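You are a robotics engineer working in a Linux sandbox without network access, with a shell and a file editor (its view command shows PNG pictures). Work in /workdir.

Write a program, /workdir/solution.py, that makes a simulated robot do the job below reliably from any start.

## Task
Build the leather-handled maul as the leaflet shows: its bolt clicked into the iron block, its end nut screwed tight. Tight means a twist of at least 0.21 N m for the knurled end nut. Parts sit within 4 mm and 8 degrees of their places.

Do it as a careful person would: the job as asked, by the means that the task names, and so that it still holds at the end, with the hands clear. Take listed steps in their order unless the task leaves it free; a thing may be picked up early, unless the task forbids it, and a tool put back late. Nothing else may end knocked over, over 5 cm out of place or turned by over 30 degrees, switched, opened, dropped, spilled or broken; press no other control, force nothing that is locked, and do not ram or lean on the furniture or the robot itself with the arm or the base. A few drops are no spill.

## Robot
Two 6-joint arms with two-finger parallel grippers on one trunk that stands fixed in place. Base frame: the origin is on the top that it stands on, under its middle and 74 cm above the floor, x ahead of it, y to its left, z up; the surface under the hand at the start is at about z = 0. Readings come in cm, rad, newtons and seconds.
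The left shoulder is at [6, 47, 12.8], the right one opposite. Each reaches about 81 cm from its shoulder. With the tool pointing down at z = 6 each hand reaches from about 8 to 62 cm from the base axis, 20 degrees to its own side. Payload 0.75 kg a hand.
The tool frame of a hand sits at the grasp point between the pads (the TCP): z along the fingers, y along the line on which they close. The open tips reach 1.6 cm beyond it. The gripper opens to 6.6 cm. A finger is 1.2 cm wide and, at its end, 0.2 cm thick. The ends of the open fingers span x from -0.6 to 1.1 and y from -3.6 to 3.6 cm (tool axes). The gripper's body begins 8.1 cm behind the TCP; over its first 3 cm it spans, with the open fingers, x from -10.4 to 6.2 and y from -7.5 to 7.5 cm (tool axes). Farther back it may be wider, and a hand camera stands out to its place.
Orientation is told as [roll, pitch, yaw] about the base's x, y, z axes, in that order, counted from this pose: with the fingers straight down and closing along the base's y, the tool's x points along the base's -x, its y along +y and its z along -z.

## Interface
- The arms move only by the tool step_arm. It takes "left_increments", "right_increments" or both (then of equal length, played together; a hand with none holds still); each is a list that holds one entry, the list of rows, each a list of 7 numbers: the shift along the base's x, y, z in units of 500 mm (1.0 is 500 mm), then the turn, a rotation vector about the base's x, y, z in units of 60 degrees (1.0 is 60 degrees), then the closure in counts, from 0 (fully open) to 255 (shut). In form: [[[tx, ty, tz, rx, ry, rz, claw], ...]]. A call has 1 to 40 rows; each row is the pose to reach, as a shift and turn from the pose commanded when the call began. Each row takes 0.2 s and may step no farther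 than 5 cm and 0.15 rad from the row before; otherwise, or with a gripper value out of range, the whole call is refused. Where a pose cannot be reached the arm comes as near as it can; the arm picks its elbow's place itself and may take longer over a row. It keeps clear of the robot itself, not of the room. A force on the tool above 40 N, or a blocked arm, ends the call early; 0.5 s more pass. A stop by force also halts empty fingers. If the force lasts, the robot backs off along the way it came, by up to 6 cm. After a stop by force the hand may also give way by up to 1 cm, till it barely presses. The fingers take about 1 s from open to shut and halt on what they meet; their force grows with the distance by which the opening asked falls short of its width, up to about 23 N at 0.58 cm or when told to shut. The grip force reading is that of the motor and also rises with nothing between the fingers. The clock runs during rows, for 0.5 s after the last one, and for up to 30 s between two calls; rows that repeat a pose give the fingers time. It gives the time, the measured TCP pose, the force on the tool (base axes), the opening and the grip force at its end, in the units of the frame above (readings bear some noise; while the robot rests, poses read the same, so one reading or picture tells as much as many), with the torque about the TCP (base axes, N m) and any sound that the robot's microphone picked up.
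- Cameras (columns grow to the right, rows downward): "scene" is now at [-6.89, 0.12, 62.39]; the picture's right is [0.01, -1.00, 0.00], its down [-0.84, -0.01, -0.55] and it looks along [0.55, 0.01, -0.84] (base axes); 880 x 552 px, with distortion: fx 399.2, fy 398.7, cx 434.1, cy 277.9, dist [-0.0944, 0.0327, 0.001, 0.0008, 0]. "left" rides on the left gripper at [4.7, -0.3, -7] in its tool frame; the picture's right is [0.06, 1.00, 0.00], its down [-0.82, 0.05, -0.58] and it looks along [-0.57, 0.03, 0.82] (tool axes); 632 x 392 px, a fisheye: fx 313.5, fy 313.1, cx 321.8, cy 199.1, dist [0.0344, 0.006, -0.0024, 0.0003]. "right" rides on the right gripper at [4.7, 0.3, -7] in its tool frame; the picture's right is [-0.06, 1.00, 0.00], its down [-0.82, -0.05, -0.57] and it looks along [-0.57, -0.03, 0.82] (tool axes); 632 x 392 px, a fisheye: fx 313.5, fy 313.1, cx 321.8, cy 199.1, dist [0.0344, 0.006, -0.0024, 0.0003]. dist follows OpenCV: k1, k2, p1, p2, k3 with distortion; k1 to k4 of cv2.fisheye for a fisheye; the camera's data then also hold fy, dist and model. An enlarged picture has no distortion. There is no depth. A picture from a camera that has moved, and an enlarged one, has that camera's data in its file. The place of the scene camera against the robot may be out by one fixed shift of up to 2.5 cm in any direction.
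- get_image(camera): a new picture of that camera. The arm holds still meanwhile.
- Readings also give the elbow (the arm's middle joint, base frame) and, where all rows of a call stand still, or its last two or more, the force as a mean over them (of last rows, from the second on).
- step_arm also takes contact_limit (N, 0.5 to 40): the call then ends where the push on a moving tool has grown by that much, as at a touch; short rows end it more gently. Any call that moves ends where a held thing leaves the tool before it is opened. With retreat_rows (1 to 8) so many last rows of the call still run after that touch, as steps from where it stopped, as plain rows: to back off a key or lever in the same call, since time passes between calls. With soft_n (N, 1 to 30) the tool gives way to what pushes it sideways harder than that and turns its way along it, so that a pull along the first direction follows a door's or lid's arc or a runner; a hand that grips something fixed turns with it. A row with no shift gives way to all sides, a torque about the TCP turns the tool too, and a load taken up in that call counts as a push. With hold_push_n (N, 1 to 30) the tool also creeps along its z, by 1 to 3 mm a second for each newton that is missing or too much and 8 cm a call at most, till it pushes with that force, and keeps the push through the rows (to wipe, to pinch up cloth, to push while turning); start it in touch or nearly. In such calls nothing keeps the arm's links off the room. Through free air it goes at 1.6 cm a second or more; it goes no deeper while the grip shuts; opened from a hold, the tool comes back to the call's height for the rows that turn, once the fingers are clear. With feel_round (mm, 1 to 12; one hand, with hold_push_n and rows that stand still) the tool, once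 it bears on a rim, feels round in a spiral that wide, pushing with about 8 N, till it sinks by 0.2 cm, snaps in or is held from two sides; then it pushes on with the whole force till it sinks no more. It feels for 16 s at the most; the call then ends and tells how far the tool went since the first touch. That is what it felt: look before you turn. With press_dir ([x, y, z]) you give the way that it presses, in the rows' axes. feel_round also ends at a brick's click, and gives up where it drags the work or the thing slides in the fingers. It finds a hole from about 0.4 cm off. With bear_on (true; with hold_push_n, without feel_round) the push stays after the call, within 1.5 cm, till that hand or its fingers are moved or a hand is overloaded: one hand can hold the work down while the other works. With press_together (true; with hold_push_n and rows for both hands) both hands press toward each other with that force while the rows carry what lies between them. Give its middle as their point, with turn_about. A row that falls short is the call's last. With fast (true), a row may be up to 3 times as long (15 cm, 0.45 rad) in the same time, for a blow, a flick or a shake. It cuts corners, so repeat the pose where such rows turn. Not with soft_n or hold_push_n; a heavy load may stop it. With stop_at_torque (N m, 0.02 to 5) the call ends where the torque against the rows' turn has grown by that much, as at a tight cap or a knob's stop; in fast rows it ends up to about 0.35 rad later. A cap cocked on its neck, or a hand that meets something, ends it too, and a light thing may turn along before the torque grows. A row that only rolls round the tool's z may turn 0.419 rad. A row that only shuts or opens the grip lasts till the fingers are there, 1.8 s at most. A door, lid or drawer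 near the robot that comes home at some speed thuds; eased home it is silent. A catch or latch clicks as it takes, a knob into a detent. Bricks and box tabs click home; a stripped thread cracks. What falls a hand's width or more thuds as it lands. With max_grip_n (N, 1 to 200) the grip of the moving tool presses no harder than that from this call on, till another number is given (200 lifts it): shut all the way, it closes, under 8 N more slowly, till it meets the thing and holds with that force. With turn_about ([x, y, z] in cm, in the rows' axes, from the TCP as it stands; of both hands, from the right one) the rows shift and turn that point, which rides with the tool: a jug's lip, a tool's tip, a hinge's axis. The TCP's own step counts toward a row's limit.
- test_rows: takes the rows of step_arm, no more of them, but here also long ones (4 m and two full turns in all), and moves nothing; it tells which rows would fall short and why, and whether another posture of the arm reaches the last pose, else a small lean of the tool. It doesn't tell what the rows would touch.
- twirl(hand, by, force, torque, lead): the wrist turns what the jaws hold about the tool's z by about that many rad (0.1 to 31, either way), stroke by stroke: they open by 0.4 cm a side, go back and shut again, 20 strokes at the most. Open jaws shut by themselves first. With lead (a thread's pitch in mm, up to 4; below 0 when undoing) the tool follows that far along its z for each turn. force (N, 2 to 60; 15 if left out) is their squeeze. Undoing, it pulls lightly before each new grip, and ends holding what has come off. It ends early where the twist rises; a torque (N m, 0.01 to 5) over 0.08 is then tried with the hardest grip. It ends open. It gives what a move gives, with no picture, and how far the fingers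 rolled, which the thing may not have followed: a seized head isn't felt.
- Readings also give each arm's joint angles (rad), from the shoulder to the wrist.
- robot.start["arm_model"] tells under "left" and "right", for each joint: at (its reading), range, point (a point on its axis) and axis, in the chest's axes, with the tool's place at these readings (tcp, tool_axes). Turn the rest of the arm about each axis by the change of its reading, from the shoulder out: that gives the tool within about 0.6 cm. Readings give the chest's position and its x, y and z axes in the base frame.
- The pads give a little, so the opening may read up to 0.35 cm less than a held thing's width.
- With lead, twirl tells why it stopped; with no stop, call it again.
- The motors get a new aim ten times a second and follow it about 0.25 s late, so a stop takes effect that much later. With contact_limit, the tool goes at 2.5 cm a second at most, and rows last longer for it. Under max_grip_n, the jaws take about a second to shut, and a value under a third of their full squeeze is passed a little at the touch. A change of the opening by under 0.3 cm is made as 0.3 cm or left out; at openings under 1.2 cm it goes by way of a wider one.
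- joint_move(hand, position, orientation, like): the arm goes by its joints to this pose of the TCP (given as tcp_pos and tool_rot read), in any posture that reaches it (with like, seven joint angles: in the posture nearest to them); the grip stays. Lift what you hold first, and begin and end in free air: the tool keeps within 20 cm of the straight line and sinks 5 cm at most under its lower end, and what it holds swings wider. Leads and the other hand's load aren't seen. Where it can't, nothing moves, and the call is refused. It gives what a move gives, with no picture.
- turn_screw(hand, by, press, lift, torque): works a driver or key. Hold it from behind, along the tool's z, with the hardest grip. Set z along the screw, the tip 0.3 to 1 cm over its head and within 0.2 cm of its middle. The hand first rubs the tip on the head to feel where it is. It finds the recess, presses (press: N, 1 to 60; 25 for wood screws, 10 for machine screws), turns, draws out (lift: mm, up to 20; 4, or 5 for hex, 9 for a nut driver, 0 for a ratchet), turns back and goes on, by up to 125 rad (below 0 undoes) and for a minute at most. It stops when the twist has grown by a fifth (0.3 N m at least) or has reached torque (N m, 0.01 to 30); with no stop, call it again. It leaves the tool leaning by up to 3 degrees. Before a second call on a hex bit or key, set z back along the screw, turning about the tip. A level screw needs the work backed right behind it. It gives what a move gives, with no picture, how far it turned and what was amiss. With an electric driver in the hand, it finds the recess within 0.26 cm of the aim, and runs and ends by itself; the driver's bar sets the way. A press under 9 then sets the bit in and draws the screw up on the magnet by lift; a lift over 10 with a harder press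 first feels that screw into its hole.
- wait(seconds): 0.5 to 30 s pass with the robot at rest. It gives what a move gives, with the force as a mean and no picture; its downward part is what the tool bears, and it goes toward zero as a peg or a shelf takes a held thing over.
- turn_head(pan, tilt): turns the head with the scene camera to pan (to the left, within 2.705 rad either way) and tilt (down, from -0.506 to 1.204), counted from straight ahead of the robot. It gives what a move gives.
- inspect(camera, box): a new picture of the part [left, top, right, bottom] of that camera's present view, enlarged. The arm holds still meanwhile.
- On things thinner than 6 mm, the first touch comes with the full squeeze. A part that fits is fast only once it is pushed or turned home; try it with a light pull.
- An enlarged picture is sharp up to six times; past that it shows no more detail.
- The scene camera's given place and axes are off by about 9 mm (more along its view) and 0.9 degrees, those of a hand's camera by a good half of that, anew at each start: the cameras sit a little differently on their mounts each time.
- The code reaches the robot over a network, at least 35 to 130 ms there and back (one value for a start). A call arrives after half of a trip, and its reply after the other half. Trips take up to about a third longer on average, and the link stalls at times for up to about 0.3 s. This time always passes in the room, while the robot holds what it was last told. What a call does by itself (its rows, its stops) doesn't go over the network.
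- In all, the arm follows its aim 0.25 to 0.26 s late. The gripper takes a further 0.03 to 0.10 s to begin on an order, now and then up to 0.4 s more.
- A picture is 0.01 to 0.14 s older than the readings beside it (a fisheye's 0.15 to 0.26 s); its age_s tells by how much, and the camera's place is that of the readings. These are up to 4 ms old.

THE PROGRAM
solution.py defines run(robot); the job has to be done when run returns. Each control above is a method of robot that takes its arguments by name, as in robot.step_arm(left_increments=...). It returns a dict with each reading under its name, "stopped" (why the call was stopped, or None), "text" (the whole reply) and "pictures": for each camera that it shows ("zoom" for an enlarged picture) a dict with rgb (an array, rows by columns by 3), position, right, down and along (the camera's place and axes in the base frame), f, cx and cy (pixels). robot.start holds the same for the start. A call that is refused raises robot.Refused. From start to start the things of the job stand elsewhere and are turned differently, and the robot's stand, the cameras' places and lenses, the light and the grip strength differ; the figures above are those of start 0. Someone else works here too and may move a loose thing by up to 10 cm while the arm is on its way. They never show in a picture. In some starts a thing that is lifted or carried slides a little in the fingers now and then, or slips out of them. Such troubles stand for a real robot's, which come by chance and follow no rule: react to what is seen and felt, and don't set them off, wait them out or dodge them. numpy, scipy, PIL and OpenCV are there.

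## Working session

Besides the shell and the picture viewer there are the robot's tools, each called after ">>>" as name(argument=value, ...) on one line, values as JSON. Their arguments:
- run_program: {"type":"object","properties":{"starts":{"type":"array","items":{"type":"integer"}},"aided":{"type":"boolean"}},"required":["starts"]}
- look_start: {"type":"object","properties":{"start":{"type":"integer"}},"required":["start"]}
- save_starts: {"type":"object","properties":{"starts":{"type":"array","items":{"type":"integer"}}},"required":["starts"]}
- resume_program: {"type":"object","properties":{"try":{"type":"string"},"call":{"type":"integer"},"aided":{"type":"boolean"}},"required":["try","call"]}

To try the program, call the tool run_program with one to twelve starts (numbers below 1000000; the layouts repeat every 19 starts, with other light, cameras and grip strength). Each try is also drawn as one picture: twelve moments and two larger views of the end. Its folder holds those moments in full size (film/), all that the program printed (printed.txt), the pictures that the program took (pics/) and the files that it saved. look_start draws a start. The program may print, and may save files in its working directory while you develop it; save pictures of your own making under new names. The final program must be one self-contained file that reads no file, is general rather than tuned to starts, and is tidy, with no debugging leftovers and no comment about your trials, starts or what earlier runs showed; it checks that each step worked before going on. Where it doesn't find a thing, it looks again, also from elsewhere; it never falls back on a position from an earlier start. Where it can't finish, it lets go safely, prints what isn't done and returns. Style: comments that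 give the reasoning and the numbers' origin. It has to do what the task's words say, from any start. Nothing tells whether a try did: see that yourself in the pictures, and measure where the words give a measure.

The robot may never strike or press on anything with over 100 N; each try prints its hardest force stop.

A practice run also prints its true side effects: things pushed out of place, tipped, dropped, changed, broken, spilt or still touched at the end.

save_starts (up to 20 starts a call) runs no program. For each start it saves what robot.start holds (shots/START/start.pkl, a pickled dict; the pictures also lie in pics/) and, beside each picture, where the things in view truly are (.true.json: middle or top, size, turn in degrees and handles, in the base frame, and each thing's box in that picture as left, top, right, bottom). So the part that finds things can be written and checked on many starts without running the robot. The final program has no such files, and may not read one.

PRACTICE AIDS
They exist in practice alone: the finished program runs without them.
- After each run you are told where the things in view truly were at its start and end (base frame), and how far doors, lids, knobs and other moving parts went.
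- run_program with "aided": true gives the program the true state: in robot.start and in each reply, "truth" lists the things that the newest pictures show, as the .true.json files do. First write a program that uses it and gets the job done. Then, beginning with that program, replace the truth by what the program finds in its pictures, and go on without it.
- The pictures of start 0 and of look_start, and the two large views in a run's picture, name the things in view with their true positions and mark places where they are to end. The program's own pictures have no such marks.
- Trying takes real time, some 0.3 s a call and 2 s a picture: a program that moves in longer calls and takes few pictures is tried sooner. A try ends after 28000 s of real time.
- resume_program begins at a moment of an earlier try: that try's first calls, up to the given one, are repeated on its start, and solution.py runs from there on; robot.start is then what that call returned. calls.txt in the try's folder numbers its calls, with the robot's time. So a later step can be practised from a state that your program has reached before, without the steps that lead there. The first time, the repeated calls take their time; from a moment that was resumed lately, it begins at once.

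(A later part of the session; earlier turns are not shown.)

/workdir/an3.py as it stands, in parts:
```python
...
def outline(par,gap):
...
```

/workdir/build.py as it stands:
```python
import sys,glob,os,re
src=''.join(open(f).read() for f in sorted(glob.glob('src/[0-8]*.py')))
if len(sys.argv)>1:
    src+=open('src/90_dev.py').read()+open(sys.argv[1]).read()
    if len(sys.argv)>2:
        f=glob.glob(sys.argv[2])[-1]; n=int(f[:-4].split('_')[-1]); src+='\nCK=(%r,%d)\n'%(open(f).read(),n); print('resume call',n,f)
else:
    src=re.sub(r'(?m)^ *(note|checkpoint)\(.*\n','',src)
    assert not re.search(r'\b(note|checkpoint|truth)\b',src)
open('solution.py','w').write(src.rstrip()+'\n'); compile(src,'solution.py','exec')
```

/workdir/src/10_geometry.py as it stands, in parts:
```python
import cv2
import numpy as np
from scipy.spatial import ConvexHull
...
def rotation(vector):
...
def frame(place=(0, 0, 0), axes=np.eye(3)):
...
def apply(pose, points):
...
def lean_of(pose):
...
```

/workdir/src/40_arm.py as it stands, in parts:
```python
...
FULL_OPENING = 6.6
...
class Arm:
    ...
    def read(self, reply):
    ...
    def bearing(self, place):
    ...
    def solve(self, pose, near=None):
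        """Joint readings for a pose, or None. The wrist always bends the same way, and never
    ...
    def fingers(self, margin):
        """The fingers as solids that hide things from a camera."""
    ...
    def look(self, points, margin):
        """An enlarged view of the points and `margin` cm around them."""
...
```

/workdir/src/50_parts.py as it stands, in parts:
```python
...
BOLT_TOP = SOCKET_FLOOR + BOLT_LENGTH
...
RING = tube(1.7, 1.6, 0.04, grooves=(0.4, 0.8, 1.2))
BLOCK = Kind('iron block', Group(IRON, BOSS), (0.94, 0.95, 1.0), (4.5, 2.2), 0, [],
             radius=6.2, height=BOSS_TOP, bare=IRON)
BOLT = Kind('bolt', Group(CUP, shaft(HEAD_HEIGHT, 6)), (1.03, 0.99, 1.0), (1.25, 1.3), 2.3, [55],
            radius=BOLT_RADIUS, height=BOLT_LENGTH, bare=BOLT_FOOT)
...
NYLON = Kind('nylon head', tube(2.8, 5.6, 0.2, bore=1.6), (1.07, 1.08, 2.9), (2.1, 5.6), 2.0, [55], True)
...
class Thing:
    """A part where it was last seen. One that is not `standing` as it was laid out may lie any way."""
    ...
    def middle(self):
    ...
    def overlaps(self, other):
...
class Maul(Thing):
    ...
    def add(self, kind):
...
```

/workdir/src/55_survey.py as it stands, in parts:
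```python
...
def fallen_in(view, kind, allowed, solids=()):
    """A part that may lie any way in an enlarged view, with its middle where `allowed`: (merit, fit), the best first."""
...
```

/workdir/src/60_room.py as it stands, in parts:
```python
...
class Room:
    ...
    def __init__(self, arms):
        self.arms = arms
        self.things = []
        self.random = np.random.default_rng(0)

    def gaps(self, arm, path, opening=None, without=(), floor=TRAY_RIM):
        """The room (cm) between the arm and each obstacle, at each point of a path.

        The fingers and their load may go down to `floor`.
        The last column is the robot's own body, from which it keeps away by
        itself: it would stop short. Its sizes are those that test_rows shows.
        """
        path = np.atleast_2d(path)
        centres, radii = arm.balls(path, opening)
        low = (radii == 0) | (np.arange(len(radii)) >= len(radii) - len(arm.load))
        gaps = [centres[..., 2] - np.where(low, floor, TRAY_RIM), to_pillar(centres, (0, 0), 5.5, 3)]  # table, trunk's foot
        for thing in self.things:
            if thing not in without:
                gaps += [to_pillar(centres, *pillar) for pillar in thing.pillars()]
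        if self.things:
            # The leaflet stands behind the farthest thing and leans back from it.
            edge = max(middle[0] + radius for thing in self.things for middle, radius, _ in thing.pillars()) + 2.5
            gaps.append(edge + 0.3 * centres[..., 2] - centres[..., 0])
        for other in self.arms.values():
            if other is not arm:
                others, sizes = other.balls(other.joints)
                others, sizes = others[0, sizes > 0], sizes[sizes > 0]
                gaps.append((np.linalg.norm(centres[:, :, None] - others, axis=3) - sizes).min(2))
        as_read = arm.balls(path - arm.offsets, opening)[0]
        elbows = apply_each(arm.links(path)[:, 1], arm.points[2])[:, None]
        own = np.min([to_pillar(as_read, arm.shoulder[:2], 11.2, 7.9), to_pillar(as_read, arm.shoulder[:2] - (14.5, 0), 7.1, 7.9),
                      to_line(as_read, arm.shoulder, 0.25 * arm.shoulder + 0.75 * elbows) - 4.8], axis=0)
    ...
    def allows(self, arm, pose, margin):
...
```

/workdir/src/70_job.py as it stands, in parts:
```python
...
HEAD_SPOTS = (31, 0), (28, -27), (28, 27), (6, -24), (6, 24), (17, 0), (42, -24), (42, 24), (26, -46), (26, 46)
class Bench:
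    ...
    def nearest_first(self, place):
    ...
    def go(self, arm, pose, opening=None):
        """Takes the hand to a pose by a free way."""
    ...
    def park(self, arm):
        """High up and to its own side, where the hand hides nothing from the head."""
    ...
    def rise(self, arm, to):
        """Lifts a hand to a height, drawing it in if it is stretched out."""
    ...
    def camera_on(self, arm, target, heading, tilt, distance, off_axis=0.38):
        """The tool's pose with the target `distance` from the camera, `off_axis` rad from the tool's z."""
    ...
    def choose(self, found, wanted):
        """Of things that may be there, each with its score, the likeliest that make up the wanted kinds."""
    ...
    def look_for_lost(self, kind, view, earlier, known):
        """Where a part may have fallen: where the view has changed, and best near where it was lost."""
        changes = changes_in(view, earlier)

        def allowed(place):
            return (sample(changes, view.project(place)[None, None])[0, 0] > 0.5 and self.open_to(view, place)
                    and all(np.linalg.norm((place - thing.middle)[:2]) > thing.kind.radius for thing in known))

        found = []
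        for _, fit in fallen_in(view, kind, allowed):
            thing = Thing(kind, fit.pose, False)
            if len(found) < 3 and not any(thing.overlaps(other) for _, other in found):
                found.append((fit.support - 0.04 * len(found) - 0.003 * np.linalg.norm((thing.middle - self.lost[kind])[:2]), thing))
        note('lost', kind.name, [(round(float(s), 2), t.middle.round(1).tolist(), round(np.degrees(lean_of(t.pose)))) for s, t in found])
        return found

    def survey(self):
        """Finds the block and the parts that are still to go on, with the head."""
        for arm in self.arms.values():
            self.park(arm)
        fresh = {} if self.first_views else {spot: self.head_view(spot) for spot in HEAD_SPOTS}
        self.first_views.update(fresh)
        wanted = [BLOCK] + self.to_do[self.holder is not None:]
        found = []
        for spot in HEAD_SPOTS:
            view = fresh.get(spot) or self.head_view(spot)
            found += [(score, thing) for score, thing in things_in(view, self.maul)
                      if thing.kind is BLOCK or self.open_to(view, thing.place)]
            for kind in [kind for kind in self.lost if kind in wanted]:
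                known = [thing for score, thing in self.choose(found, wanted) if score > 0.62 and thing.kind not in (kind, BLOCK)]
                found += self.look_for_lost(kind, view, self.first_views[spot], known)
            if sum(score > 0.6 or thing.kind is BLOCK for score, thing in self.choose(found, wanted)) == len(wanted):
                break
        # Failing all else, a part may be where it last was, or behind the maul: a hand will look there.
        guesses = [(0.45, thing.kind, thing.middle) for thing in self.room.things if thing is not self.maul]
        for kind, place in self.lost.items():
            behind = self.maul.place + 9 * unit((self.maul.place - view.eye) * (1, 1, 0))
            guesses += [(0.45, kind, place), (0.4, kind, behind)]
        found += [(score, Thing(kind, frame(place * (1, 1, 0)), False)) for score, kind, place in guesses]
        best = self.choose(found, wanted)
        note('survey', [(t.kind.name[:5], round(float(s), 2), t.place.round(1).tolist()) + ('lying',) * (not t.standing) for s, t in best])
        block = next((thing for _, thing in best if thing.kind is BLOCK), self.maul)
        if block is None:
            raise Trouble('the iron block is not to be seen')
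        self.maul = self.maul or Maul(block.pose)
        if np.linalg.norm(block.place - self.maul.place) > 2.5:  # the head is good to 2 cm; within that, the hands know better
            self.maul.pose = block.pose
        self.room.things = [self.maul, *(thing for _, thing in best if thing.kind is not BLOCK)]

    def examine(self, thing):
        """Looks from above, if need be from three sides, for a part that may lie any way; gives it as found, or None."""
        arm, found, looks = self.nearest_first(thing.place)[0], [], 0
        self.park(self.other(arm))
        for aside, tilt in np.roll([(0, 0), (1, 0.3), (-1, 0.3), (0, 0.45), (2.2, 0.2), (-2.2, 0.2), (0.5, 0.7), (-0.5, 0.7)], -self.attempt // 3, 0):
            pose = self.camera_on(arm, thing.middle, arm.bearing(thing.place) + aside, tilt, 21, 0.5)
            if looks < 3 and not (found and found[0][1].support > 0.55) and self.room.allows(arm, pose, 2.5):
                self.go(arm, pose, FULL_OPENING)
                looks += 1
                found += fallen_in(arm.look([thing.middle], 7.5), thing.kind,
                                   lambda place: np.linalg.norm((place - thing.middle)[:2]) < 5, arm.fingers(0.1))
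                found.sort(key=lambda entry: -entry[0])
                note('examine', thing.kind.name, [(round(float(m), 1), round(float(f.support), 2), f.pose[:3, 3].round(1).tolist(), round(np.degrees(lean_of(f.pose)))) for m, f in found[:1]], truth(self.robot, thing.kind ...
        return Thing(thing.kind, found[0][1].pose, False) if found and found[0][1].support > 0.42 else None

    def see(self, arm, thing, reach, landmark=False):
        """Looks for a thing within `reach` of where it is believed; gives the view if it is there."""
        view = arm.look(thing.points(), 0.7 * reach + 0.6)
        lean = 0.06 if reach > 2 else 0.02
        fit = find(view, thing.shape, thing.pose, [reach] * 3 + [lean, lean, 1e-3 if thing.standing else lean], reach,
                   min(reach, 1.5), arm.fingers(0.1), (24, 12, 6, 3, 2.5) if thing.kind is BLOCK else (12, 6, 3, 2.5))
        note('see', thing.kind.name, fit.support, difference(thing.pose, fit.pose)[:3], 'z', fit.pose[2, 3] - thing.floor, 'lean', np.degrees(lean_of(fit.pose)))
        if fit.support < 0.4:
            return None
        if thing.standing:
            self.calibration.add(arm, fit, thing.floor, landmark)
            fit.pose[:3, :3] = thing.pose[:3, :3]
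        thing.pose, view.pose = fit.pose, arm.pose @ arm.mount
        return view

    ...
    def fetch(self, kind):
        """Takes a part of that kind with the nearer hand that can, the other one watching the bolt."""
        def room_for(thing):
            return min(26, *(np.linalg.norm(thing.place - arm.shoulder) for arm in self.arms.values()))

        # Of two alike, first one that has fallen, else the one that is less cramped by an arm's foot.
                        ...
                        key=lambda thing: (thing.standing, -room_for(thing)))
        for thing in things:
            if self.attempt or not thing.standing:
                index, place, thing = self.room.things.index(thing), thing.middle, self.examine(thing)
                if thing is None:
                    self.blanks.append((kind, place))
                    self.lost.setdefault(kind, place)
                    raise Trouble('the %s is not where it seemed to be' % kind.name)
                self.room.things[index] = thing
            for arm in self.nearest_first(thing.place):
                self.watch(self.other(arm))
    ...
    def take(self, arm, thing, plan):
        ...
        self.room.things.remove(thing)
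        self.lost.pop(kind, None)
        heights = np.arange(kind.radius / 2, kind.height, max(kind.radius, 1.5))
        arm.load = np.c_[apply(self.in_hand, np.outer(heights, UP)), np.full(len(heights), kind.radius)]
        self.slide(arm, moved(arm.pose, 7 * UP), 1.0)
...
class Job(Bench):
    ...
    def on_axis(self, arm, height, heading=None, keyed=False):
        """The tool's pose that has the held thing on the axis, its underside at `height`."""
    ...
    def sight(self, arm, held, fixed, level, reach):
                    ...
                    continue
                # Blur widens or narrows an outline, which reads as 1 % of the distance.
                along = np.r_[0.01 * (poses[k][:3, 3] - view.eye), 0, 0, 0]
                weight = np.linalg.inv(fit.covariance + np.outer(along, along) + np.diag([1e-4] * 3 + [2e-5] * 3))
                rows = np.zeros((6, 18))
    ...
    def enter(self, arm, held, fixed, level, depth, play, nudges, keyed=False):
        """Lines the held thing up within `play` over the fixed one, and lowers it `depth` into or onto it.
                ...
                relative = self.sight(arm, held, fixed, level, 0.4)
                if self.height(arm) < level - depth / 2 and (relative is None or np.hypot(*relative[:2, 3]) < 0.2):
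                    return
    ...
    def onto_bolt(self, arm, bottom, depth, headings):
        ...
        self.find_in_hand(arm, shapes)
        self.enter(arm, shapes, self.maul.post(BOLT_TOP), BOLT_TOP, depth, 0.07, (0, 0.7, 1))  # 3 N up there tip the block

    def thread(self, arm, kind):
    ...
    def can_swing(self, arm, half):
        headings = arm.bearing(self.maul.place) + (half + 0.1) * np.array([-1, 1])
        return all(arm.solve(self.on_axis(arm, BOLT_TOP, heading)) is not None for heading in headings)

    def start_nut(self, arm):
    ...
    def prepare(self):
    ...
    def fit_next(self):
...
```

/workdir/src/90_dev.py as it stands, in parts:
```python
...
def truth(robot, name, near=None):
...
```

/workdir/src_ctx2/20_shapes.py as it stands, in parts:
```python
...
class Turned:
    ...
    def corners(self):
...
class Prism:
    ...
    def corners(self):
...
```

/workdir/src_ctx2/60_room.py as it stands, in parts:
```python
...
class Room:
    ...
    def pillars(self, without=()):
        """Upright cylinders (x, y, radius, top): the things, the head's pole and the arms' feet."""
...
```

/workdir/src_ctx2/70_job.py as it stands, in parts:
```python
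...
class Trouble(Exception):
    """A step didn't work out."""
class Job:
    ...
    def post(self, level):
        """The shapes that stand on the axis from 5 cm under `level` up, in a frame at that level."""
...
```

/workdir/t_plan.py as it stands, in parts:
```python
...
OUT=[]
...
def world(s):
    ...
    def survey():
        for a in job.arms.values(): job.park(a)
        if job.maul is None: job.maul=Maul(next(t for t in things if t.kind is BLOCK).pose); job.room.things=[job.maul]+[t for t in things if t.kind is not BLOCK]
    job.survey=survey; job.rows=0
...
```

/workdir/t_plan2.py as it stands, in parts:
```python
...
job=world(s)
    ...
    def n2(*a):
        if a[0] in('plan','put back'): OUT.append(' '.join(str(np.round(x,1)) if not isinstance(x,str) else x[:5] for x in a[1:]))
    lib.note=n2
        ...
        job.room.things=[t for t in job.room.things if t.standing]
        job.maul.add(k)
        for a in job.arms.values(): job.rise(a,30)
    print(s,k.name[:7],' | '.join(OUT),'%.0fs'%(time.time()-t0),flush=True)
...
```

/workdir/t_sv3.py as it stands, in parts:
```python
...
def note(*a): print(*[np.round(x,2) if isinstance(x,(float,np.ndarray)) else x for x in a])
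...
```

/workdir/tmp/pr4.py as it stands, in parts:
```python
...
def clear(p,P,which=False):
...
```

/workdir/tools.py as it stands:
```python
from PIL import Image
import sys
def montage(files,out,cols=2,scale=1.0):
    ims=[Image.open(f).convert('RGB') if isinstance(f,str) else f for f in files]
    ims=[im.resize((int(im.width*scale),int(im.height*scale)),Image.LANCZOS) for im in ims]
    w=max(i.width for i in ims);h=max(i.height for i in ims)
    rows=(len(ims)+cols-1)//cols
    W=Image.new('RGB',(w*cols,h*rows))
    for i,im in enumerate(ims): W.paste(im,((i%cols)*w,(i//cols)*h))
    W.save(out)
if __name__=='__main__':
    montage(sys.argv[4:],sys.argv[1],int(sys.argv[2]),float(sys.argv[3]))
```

View /workdir/tmp/a.png

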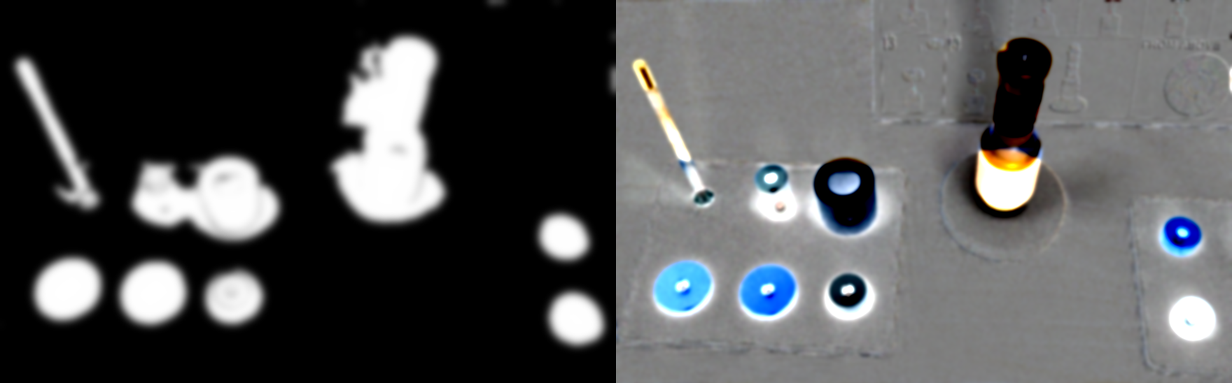

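```bash
cd /workdir && python3 - <<'EOF'
def sub(p,a,b):
    s=open(p).read(); assert s.count(a)==1,(a,s.count(a)); open(p,'w').write(s.replace(a,b))
J='src/70_job.py'; R='src/60_room.py'
sub(J,'''                # Blur widens or narrows an outline, which reads as 1 % of the distance.
                along = np.r_[0.01 * (poses[k][:3, 3] - view.eye), 0, 0, 0]
''','''                # Blur widens or narrows an outline. That reads as 1 % of a part's distance,
                # and leaves next to nothing known of the thin bolt's.
                along = np.r_[(0.01, 0.25)[k] * (poses[k][:3, 3] - view.eye), 0, 0, 0]
''')
sub(J,"(relative is None or np.hypot(*relative[:2, 3]) < 0.2):","(relative is None or np.hypot(*relative[:2, 3]) < 3 * play):")
sub(J,'''        self.enter(arm, shapes, self.maul.post(BOLT_TOP), BOLT_TOP, depth, 0.07, (0, 0.7, 1))  # 3 N up there tip the block
''','''        play = 0.35 if self.held.kind is NYLON else 0.07  # its bore is the core's size
        self.enter(arm, shapes, self.maul.post(BOLT_TOP), BOLT_TOP, depth, play, (0, 0.7, 1))  # 3 N would tip the block
''')
sub(J,'''        headings = arm.bearing(self.maul.place) + (half + 0.1) * np.array([-1, 1])
        return all(arm.solve(self.on_axis(arm, BOLT_TOP, heading)) is not None for heading in headings)
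''','''        headings = arm.bearing(self.maul.place) + (half + 0.1) * np.array([-1, 0, 1])
        height = self.maul.top + self.gap + 1.0 + 0.4 * self.attempt  # up there, the arm is about at full stretch
        return all(arm.solve(self.on_axis(arm, height, heading)) is not None for heading in headings)
''')
# leaflet
sub(R,'''        self.things = []
        self.random''','''        self.things = []
        self.clear_to = 0.0  # the leaflet stands behind the farthest thing, and leans back from there
        self.random''')
sub(R,'''        if self.things:
            # The leaflet stands behind the farthest thing and leans back from it.
            edge = max(middle[0] + radius for thing in self.things for middle, radius, _ in thing.pillars()) + 2.5
            gaps.append(edge + 0.3 * centres[..., 2] - centres[..., 0])
''','''        if self.clear_to:
            gaps.append(self.clear_to + 0.3 * centres[..., 2] - centres[..., 0])
''')
sub(R,'''    def gaps(self, arm''','''    def widen(self, thing):
        self.clear_to = max(self.clear_to, *(middle[0] + radius + 2.5 for middle, radius, _ in thing.pillars()))

    def gaps(self, arm''')
sub(J,'''            if len(found) < 3 and not any(thing.overlaps(other) for _, other in found):
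                found.append((fit.support - 0.04 * len(found) - 0.003 * np.linalg.norm((thing.middle - self.lost[kind])[:2]), thing))
''','''            doubt = 0.04 * len(found) + 0.003 * np.linalg.norm((thing.middle - self.lost[kind])[:2])
            doubt += 0.25 * (thing.middle[0] > self.room.clear_to)  # it may be one of the leaflet's drawings
            if len(found) < 4 and not any(thing.overlaps(other) for _, other in found):
                found.append((fit.support - doubt, thing))
''')
sub(J,'''        for spot in HEAD_SPOTS:
            view = fresh''','''        for count, spot in enumerate(HEAD_SPOTS, 1):
            view = fresh''')
sub(J,'''            if sum(score > 0.6 or thing.kind is BLOCK for score, thing in self.choose(found, wanted)) == len(wanted):
                break
''','''            sure = sum(score > 0.6 or thing.kind is BLOCK for score, thing in self.choose(found, wanted))
            if sure == len(wanted) and (count >= 3 or not self.lost):
                break
''')
sub(J,'''        self.room.things = [self.maul, *(thing for _, thing in best if thing.kind is not BLOCK)]
''','''        self.room.things = [self.maul, *(thing for _, thing in best if thing.kind is not BLOCK)]
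        for score, thing in best:
            if thing.standing and score > 0.6:
                self.room.widen(thing)
        self.room.widen(self.maul)
''')
s=open(J).read()
i=s.index("    def examine(self, thing):"); j=s.index("    def see(self, arm")
s=s[:i]+'''    def examine(self, thing):
        """Looks from above for a part that may lie any way; gives it as found, or None.

        It has to show in the same place from two sides, as no drawing or reflection does.
        """
        arm, looks, best = self.nearest_first(thing.place)[0], [], None
        self.park(self.other(arm))
        sides = (0, 0), (1, 0.3), (-1, 0.3), (0, 0.45), (2.2, 0.2), (-2.2, 0.2), (0.5, 0.7), (-0.5, 0.7)
        for aside, tilt in np.roll(sides, -(self.attempt // 3), 0):
            pose = self.camera_on(arm, thing.middle, arm.bearing(thing.place) + aside, tilt, 21, 0.5)
            if len(looks) == 4 or best and best.support > 0.55 or not self.room.allows(arm, pose, 2.5):
                continue
            self.go(arm, pose, FULL_OPENING)
            fits = fallen_in(arm.look([thing.middle], 7.5), thing.kind,
                             lambda place: np.linalg.norm((place - thing.middle)[:2]) < 5, arm.fingers(0.1))
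            looks.append([(merit, fit, Thing(thing.kind, fit.pose, False).middle) for merit, fit in fits[:12]])
            pairs = [(merit + other, fit) for first, second in permutations(looks, 2)
                     for merit, fit, place in first for other, _, there in second
                     if merit >= other and np.linalg.norm(place - there) < 1.2]
            best = max(pairs, key=lambda pair: pair[0], default=(0, None))[1]
            note('examine', thing.kind.name, [(round(float(m), 1), round(float(f.support), 2), p.round(1).tolist(), round(np.degrees(lean_of(f.pose)))) for m, f, p in looks[-1][:1]], best and (round(float(best.support), 2), best.pose[:3, 3].round(1).tolist(), round(np.degrees(lean_of(best.pose)))), truth(self.robot, thing.kind.name.split()[0 if thing.kind.shape is RING else -1] + (' l' if thing.kind.shape is RING else '')))
        return Thing(thing.kind, best.pose, False) if best and best.support > 0.42 else None

'''+s[j:]
open(J,'w').write(s)
sub(J,'''            if self.attempt or not thing.standing:
                index, place, thing = self.room.things.index(thing), thing.middle, self.examine(thing)
                if thing is None:
                    self.blanks.append((kind, place))
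                    self.lost.setdefault(kind, place)
                    raise Trouble('the %s is not where it seemed to be' % kind.name)
                self.room.things[index] = thing
''','''            self.blanks.append((kind, thing.middle))  # till the fingers have it
            if self.attempt or not thing.standing:
                self.lost.setdefault(kind, thing.middle)
                index, thing = self.room.things.index(thing), self.examine(thing)
                if thing is None:
                    raise Trouble('the %s is not where it seemed to be' % kind.name)
                self.room.things[index] = thing
                self.room.widen(thing)
''')
sub(J,'''        self.lost.pop(kind, None)
        heights''','''        self.lost.pop(kind, None)
        self.blanks = []
        heights''')
sub('src/10_geometry.py','import cv2\n','from itertools import permutations\n\nimport cv2\n')
sub('t_plan.py','job.room.things=[job.maul]+[t for t in things if t.kind is not BLOCK]','job.room.things=[job.maul]+[t for t in things if t.kind is not BLOCK]; [job.room.widen(t) for t in things]')
EOF
python3 build.py && python3 t_plan2.py 3 | head -3
```

```text
3 bolt left bolt 5.5 -31.6 70.0 1s
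3 core we left core  8.7 -75.5 78.0 2s
3 end pla left end p 1.6 -143.6 47.0 5sTraceback (most recent call last):
  File "/workdir/t_plan2.py", line 26, in <module>
    print(s,k.name[:7],' | '.join(OUT),'%.0fs'%(time.time()-t0),flush=True)
    ~~~~~^^^^^^^^^^^^^^^^^^^^^^^^^^^^^^^^^^^^^^^^^^^^^^^^^^^^^^^^^^^^^^^^^^
BrokenPipeError: [Errno 32] Broken pipe
Exception ignored on flushing sys.stdout:
BrokenPipeError: [Errno 32] Broken pipe
```

```bash
cd /workdir && python3 - <<'EOF'
s=open('t_plan2.py').read()
s=s.replace("        job.maul.add(k)\n","        job.maul.add(k); job.to_do,job.threading=job.to_do[1:],None\n").replace("flush=True)\n    job.to_do,job.threading=job.to_do[1:],None","flush=True)")
open('t_plan2.py','w').write(s)
EOF
cat > t_plan3.py <<'EOF'
from t_plan import *
import lib, copy
for s in map(int,sys.argv[1:]):
  for trial in range(3):
    rng=np.random.default_rng(s*10+trial); job=world(s)
    for a in job.arms.values(): job.rise(a,28)
    job.prepare(); job.examine=lambda t:t
    k=BOLT; th=[t for t in job.room.things if t.kind is k][0]
    for _ in range(100):
        lean=np.radians(88); yaw=rng.uniform(0,6.28)
        pose=frame(th.place+rng.normal(0,2,3),rotation([lean*np.cos(yaw),lean*np.sin(yaw),0]))
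        pose[2,3]+=.4-apply(pose,k.bare.corners())[:,2].min(); new=Thing(k,pose,False)
        if all(np.linalg.norm(m-o.place[:2])>o.kind.radius+.5 for m,r,t in new.pillars() for o in job.room.things if o is not th): break
    job.room.things[job.room.things.index(th)]=new
    OUT.clear(); t0=time.time()
    def n2(*a):
        if a[0] in('plan','put back'): OUT.append(' '.join(str(np.round(x,1)) if not isinstance(x,str) else x[:5] for x in a[1:]))
    lib.note=n2
    try: job.fit_next()
    except Trouble as e: OUT.append('TROUBLE '+str(e))
    print(s,'axis %d'%np.degrees(np.arctan2(pose[1,2],pose[0,2])),' | '.join(OUT),flush=True)
EOF
python3 t_plan3.py 0 1 2 3 4 5 6 7 8 9
```

```text
0 axis 139 left bolt 4.7 169.1 70.0
0 axis 94 left bolt 1.6 124.5 55.0
0 axis 4 left bolt 1.9 36.8 62.0
1 axis -106 left bolt inf -88.4 55.0 | right bolt inf 163.4 55.0 | TROUBLE no bolt can be reached
1 axis -43 left bolt 1.0 -9.2 55.0
1 axis 0 left bolt 1.9 32.5 62.0
2 axis 10 left bolt 2.1 35.4 62.0
2 axis 136 left bolt 9.1 -174.8 70.0
2 axis 41 left bolt 1.4 75.4 55.0
3 axis -5 left bolt 2.0 28.9 62.0
3 axis 153 left bolt 23.1 174.6 105.0 | 5.5 [23.  39.9  5.6] 50.0 | TROUBLE the bolt lay upside down
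3 axis -32 left bolt 1.2 1.1 55.0
4 axis 126 left bolt 6.0 170.7 78.0
4 axis 31 left bolt 1.9 70.6 55.0
4 axis -56 left bolt 22.9 -11.6 105.0 | 5.1 [29.8 23.3  7.6] 20.0 | TROUBLE the bolt lay upside down
5 axis -4 left bolt 1.9 36.5 62.0
5 axis -167 left bolt 6.7 -137.7 55.0
5 axis 131 left bolt 6.0 173.1 78.0
6 axis 26 left bolt 2.2 70.5 55.0
6 axis 44 left bolt 1.4 91.8 55.0
6 axis 129 left bolt 9.4 -163.9 70.0
7 axis 46 left bolt 1.3 85.5 55.0
7 axis 1 left bolt 2.1 40.6 62.0
7 axis 167 left bolt 13.3 -134.9 78.0
8 axis 120 left bolt 5.5 153.7 78.0
8 axis 66 left bolt 1.4 104.8 55.0
8 axis 57 left bolt 1.1 104.3 55.0
9 axis 43 left bolt 1.3 66.1 55.0
9 axis 11 left bolt 1.9 40.2 62.0
9 axis 126 left bolt 10.7 175.8 78.0
```

```bash
cd /workdir
python3 build.py xe.py
```

```text
(no output)
```

>>> run_program(starts=[45,46,47,48,49,43], aided=true)

```text
start 45: the program ran to its end; ended at 286 s after 127 calls; force stops 0; side effects: none; picture: runs/027_start45/film.png
truly, at the start (base frame, cm): iron block middle [28.5, -6.5, 1.8], turned 156.0 degrees; nylon maul head middle [30.1, 11.0, 3.2], turned -90.0 degrees; brass end plate middle [20.8, 25.5, 0.9], turned -90.0 degrees; brass end plate middle [20.8, 17.5, 0.9], turned -90.0 degrees; silver ferrule middle [20.8, 10.0, 1.2], turned -90.0 degrees; steel core weight middle [30.3, 18.0, 3.1], turned -90.0 degrees; tan leather grip ring middle [30.0, -21.6, 1.2], turned -91.0 degrees; black leather grip ring middle [21.5, -21.4, 1.2], turned -91.0 degrees; black leather grip ring middle [29.7, -35.6, 1.2], turned -91.0 degrees; red leather grip ring middle [29.8, -28.6, 1.2], turned -91.0 degrees; tan leather grip ring middle [21.4, -28.4, 1.2], turned -91.0 degrees; brass pommel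 middle [21.2, -35.9, 1.1], turned -91.0 degrees; long hex bolt middle [30.3, 25.5, 10.6], turned -90.0 degrees; knurled end nut middle [25.6, -42.0, 1.4], turned -91.0 degrees; head parts tray middle [25.3, 18.0, 0.9], turned -90.0 degrees; leaflet middle [52.2, -6.2, 13.3], turned -88.0 degrees
truly, at the end (base frame, cm): iron block middle [28.5, -6.5, 1.8], turned 156.0 degrees; nylon maul head middle [30.1, 11.0, 3.2], turned -90.0 degrees; brass end plate middle [20.8, 25.5, 0.9], turned -90.0 degrees; brass end plate middle [20.8, 17.5, 0.9], turned -90.0 degrees; silver ferrule middle [20.8, 10.0, 1.2], turned -90.0 degrees; steel core weight middle [30.3, 18.0, 3.1], turned -90.0 degrees; tan leather grip ring middle [30.0, -21.6, 1.2], turned -91.0 degrees; black leather grip ring middle [21.5, -21.4, 1.2], turned -91.0 degrees; black leather grip ring middle [29.7, -35.6, 1.2], turned -91.0 degrees; red leather grip ring middle [29.8, -28.6, 1.2], turned -91.0 degrees; tan leather grip ring middle [21.4, -28.4, 1.2], turned -91.0 degrees; brass pommel middle [21.2, -35.9, 1.1], turned -91.0 degrees; long hex bolt middle [28.5, -6.5, 12.4], turned -85.0 degrees; knurled end nut middle [25.6, -42.0, 1.4], turned -91.0 degrees; grip parts tray middle [25.3, -31.5, 0.7], turned -91.0 degrees; head parts tray middle [25.3, 18.0, 0.9], turned -90.0 degrees
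Trouble: DROPPED bolt.
Trouble: the left camera does not face what it is to look at.

start 46: the program ran to its end; ended at 843 s after 267 calls; force stops 1, the hardest at 44 N; side effects: none; picture: runs/027_start46/film.png
truly, at the start (base frame, cm): iron block middle [28.2, 0.8, 1.8], turned 102.0 degrees; nylon maul head middle [25.1, 16.0, 3.2], turned -90.0 degrees; brass end plate middle [15.8, 30.5, 0.9], turned -90.0 degrees; brass end plate middle [15.8, 22.5, 0.9], turned -90.0 degrees; silver ferrule middle [15.8, 15.0, 1.2], turned -90.0 degrees; steel core weight middle [25.3, 23.0, 3.1], turned -90.0 degrees; tan leather grip ring middle [24.8, -16.5, 1.2], turned -90.0 degrees; black leather grip ring middle [16.3, -16.5, 1.2], turned -90.0 degrees; black leather grip ring middle [24.8, -30.5, 1.2], turned -90.0 degrees; red leather grip ring middle [24.8, -23.5, 1.2], turned -90.0 degrees; tan leather grip ring middle [16.3, -23.5, 1.2], turned -90.0 degrees; brass pommel middle [-0.3, -29.8, 0.7], turned -127.0 degrees; long hex bolt middle [25.3, 30.5, 10.6], turned -90.0 degrees; knurled end nut middle [20.8, -37.0, 1.4], turned -90.0 degrees; leaflet middle [50.0, -14.1, 13.3], turned -91.0 degrees; head parts tray middle [20.3, 23.0, 0.9], turned -90.0 degrees
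truly, at the end (base frame, cm): iron block middle [28.2, 0.8, 1.8], turned 102.0 degrees; nylon maul head middle [25.1, 16.0, 3.2], turned -90.0 degrees; brass end plate middle [15.8, 30.5, 0.9], turned -90.0 degrees; brass end plate middle [15.8, 22.5, 0.9], turned -90.0 degrees; silver ferrule middle [15.8, 15.0, 1.2], turned -90.0 degrees; steel core weight middle [25.3, 23.0, 3.1], turned -90.0 degrees; tan leather grip ring middle [24.8, -16.5, 1.2], turned -90.0 degrees; black leather grip ring middle [16.3, -16.5, 1.2], turned -90.0 degrees; black leather grip ring middle [24.8, -30.5, 1.2], turned -90.0 degrees; red leather grip ring middle [24.8, -23.5, 1.2], turned -90.0 degrees; tan leather grip ring middle [16.3, -23.5, 1.2], turned -90.0 degrees; brass pommel middle [-0.3, -29.8, 0.7], turned -127.0 degrees; long hex bolt middle [37.0, 13.3, 0.7], turned -165.0 degrees; knurled end nut middle [20.8, -37.0, 1.4], turned -90.0 degrees; grip parts tray middle [20.3, -26.5, 0.7], turned -90.0 degrees; head parts tray middle [20.3, 23.0, 0.9], turned -90.0 degrees
Trouble: DROPPED bolt.
Trouble: the bolt lay upside down.
Trouble: stopped in row 6 (left hand): the force on the tool passed its limit at 44 N (the readings are from after the stop); the commanded pose is now the measured one.
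Trouble: the bolt is not where it was.
Trouble: the bolt is not where it was.
Trouble: the left camera does not face what it is to look at.
Trouble: the left camera does not face what it is to look at.
Trouble: the left camera does not face what it is to look at.
FAILED 13

start 47: the program ran to its end; ended at 471 s after 177 calls; force stops 0; side effects: none; picture: runs/027_start47/film.png
truly, at the start (base frame, cm): iron block middle [33.2, 7.1, 1.8], turned -2.0 degrees; nylon maul head middle [30.8, 21.0, 3.2], turned -90.0 degrees; brass end plate middle [21.4, 35.5, 0.9], turned -90.0 degrees; brass end plate middle [21.5, 27.5, 0.9], turned -90.0 degrees; silver ferrule middle [21.5, 20.0, 1.2], turned -90.0 degrees; steel core weight middle [31.0, 28.0, 3.1], turned -90.0 degrees; tan leather grip ring middle [31.5, -12.7, 1.2], turned -95.0 degrees; black leather grip ring middle [23.0, -12.1, 1.2], turned -95.0 degrees; black leather grip ring middle [30.4, -26.7, 1.2], turned -95.0 degrees; red leather grip ring middle [30.9, -19.7, 1.2], turned -95.0 degrees; tan leather grip ring middle [22.4, -19.0, 1.2], turned -95.0 degrees; brass pommel middle [21.8, -26.5, 1.1], turned -95.0 degrees; long hex bolt middle [30.9, 35.5, 10.6], turned -90.0 degrees; knurled end nut middle [25.9, -32.9, 1.4], turned -95.0 degrees; head parts tray middle [26.0, 28.0, 0.9], turned -90.0 degrees; leaflet middle [52.3, 2.8, 13.3], turned -93.0 degrees
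truly, at the end (base frame, cm): iron block middle [33.2, 7.1, 1.8], turned -2.0 degrees; nylon maul head middle [30.8, 21.0, 3.2], turned -90.0 degrees; brass end plate middle [21.5, 35.5, 0.9], turned -90.0 degrees; brass end plate middle [21.5, 27.5, 0.9], turned -90.0 degrees; silver ferrule middle [21.5, 20.0, 1.2], turned -90.0 degrees; steel core weight middle [31.0, 28.0, 3.1], turned -90.0 degrees; tan leather grip ring middle [31.5, -12.7, 1.2], turned -95.0 degrees; black leather grip ring middle [23.0, -12.1, 1.2], turned -95.0 degrees; black leather grip ring middle [30.4, -26.7, 1.2], turned -95.0 degrees; red leather grip ring middle [30.9, -19.7, 1.2], turned -95.0 degrees; tan leather grip ring middle [22.4, -19.0, 1.2], turned -95.0 degrees; brass pommel middle [21.8, -26.5, 1.1], turned -95.0 degrees; long hex bolt middle [33.2, 7.1, 12.4], turned 118.0 degrees; knurled end nut middle [25.9, -32.9, 1.4], turned -95.0 degrees; head parts tray middle [26.0, 28.0, 0.9], turned -90.0 degrees; grip parts tray middle [26.2, -22.3, 0.7], turned -95.0 degrees
Trouble: DROPPED bolt.
Trouble: the bolt is not where it was.
Trouble: the left camera does not face what it is to look at.

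start 48: the program ran to its end; ended at 625 s after 226 calls; force stops 1, the hardest at 40 N; side effects: none; picture: runs/027_start48/film.png
truly, at the start (base frame, cm): iron block middle [36.0, 1.4, 1.8], turned -89.0 degrees; nylon maul head middle [40.4, 16.1, 3.2], turned -90.0 degrees; brass end plate middle [31.2, 30.6, 0.9], turned -90.0 degrees; brass end plate middle [31.1, 22.6, 0.9], turned -90.0 degrees; silver ferrule middle [31.1, 15.1, 1.2], turned -90.0 degrees; steel core weight middle [40.6, 23.1, 3.1], turned -90.0 degrees; tan leather grip ring middle [39.7, -17.4, 1.2], turned -94.0 degrees; black leather grip ring middle [31.2, -16.8, 1.2], turned -94.0 degrees; black leather grip ring middle [38.7, -31.4, 1.2], turned -94.0 degrees; red leather grip ring middle [39.2, -24.4, 1.2], turned -94.0 degrees; tan leather grip ring middle [30.7, -23.8, 1.2], turned -94.0 degrees; brass pommel middle [30.2, -31.3, 1.1], turned -94.0 degrees; long hex bolt middle [40.7, 30.6, 10.6], turned -90.0 degrees; knurled end nut middle [34.3, -37.6, 1.4], turned -94.0 degrees; head parts tray middle [35.6, 23.1, 0.9], turned -90.0 degrees; grip parts tray middle [34.5, -27.1, 0.7], turned -94.0 degrees
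truly, at the end (base frame, cm): iron block middle [36.0, 1.4, 1.8], turned -89.0 degrees; nylon maul head middle [40.4, 16.1, 3.2], turned -90.0 degrees; brass end plate middle [31.2, 30.6, 0.9], turned -90.0 degrees; brass end plate middle [31.1, 22.6, 0.9], turned -90.0 degrees; silver ferrule middle [31.1, 15.1, 1.2], turned -90.0 degrees; steel core weight middle [40.6, 23.1, 3.1], turned -90.0 degrees; tan leather grip ring middle [39.7, -17.4, 1.2], turned -94.0 degrees; black leather grip ring middle [31.2, -16.8, 1.2], turned -94.0 degrees; black leather grip ring middle [38.7, -31.4, 1.2], turned -94.0 degrees; red leather grip ring middle [39.2, -24.4, 1.2], turned -94.0 degrees; tan leather grip ring middle [30.7, -23.8, 1.2], turned -94.0 degrees; brass pommel middle [30.2, -31.3, 1.1], turned -94.0 degrees; long hex bolt middle [49.0, 27.8, 0.7], turned -14.0 degrees; knurled end nut middle [34.3, -37.6, 1.4], turned -94.0 degrees; grip parts tray middle [34.5, -27.1, 0.7], turned -94.0 degrees; head parts tray middle [35.6, 23.1, 0.9], turned -90.0 degrees
Trouble: DROPPED bolt.
Trouble: the bolt is not where it was.
Trouble: stopped in row 9 (left hand): the force on the tool passed its limit at 40 N (the readings are from after the stop); the commanded pose is now the measured one.
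Trouble: the left arm does not reach the bolt.
Trouble: the left arm does not reach the bolt.
Trouble: the left arm does not reach the bolt.
Trouble: the left arm does not reach the bolt.
Trouble: the left arm does not reach the bolt.
FAILED 13

start 49: the program ran to its end; ended at 492 s after 192 calls; force stops 0; side effects: none; picture: runs/027_start49/film.png
truly, at the start (base frame, cm): iron block middle [33.3, -6.0, 1.8], turned 142.0 degrees; nylon maul head middle [35.1, 11.0, 3.2], turned -90.0 degrees; brass end plate middle [25.8, 25.5, 0.9], turned -90.0 degrees; brass end plate middle [25.8, 17.5, 0.9], turned -90.0 degrees; silver ferrule middle [25.8, 10.0, 1.2], turned -90.0 degrees; steel core weight middle [35.3, 18.0, 3.1], turned -90.0 degrees; tan leather grip ring middle [34.8, -21.5, 1.2], turned -90.0 degrees; black leather grip ring middle [26.3, -21.5, 1.2], turned -90.0 degrees; black leather grip ring middle [34.8, -35.5, 1.2], turned -90.0 degrees; red leather grip ring middle [34.8, -28.5, 1.2], turned -90.0 degrees; tan leather grip ring middle [26.3, -28.5, 1.2], turned -90.0 degrees; brass pommel middle [12.6, -34.1, 0.7], turned 35.0 degrees; long hex bolt middle [35.3, 25.5, 10.6], turned -90.0 degrees; knurled end nut middle [30.8, -42.0, 1.4], turned -90.0 degrees; head parts tray middle [30.3, 18.0, 0.9], turned -90.0 degrees; leaflet middle [56.8, -1.3, 13.3], turned -94.0 degrees
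truly, at the end (base frame, cm): iron block middle [33.3, -6.0, 1.8], turned 142.0 degrees; nylon maul head middle [35.1, 11.0, 3.2], turned -90.0 degrees; brass end plate middle [25.8, 25.5, 0.9], turned -90.0 degrees; brass end plate middle [25.8, 17.5, 0.9], turned -90.0 degrees; silver ferrule middle [25.8, 10.0, 1.2], turned -90.0 degrees; steel core weight middle [35.3, 18.0, 3.1], turned -90.0 degrees; tan leather grip ring middle [34.8, -21.5, 1.2], turned -90.0 degrees; black leather grip ring middle [26.3, -21.5, 1.2], turned -90.0 degrees; black leather grip ring middle [34.8, -35.5, 1.2], turned -90.0 degrees; red leather grip ring middle [34.8, -28.5, 1.2], turned -90.0 degrees; tan leather grip ring middle [26.3, -28.5, 1.2], turned -90.0 degrees; brass pommel middle [12.6, -34.1, 0.7], turned 35.0 degrees; long hex bolt middle [38.6, 16.7, 1.1], turned -88.0 degrees; knurled end nut middle [30.8, -42.0, 1.4], turned -90.0 degrees; grip parts tray middle [30.3, -31.5, 0.7], turned -90.0 degrees; head parts tray middle [30.3, 18.0, 0.9], turned -90.0 degrees
Trouble: DROPPED bolt.
Trouble: the left camera does not face what it is to look at.
Trouble: the left camera does not face what it is to look at.
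Trouble: the left camera does not face what it is to look at.
Trouble: the left camera does not face what it is to look at.
Trouble: the left camera does not face what it is to look at.
Trouble: the left camera does not face what it is to look at.
Trouble: the left camera does not face what it is to look at.
FAILED 13

start 43: the program ran to its end; ended at 664 s after 218 calls; force stops 0; side effects: none; picture: runs/027_start43/film.png
truly, at the start (base frame, cm): iron block middle [31.7, -7.0, 1.8], turned 103.0 degrees; nylon maul head middle [30.1, 11.0, 3.2], turned -90.0 degrees; brass end plate middle [20.8, 25.5, 0.9], turned -90.0 degrees; brass end plate middle [20.8, 17.5, 0.9], turned -90.0 degrees; silver ferrule middle [20.8, 10.0, 1.2], turned -90.0 degrees; steel core weight middle [30.3, 18.0, 3.1], turned -90.0 degrees; tan leather grip ring middle [29.2, -21.4, 1.2], turned -93.0 degrees; black leather grip ring middle [20.8, -20.9, 1.2], turned -93.0 degrees; black leather grip ring middle [28.4, -35.4, 1.2], turned -93.0 degrees; red leather grip ring middle [28.8, -28.4, 1.2], turned -93.0 degrees; tan leather grip ring middle [20.3, -27.9, 1.2], turned -93.0 degrees; brass pommel middle [19.9, -35.4, 1.1], turned -93.0 degrees; long hex bolt middle [30.3, 25.5, 10.6], turned -90.0 degrees; knurled end nut middle [24.0, -41.7, 1.4], turned -93.0 degrees; leaflet middle [51.9, 2.8, 13.3], turned -90.0 degrees; head parts tray middle [25.3, 18.0, 0.9], turned -90.0 degrees
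truly, at the end (base frame, cm): iron block middle [31.7, -7.0, 1.8], turned 103.0 degrees; nylon maul head middle [30.1, 11.0, 3.2], turned -90.0 degrees; brass end plate middle [20.8, 25.5, 0.9], turned -90.0 degrees; brass end plate middle [20.8, 17.5, 0.9], turned -90.0 degrees; silver ferrule middle [20.8, 10.0, 1.2], turned -90.0 degrees; steel core weight middle [30.3, 18.0, 3.1], turned -90.0 degrees; tan leather grip ring middle [29.2, -21.4, 1.2], turned -93.0 degrees; black leather grip ring middle [20.8, -20.9, 1.2], turned -93.0 degrees; black leather grip ring middle [28.4, -35.4, 1.2], turned -93.0 degrees; red leather grip ring middle [28.8, -28.4, 1.2], turned -93.0 degrees; tan leather grip ring middle [20.3, -27.9, 1.2], turned -93.0 degrees; brass pommel middle [19.9, -35.4, 1.1], turned -93.0 degrees; long hex bolt middle [34.1, 12.6, 1.7], turned 19.0 degrees; knurled end nut middle [24.0, -41.7, 1.4], turned -93.0 degrees; grip parts tray middle [24.2, -31.2, 0.7], turned -93.0 degrees; head parts tray middle [25.3, 18.0, 0.9], turned -90.0 degrees
Trouble: DROPPED bolt.
Trouble: the bolt is not where it was.
Trouble: the bolt is not where it was.
Trouble: the bolt is not where it was.
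Trouble: the left camera does not face what it is to look at.
Trouble: the left camera does not face what it is to look at.
Trouble: the left camera does not face what it is to look at.
Trouble: the left camera does not face what it is to look at.
FAILED 13
```

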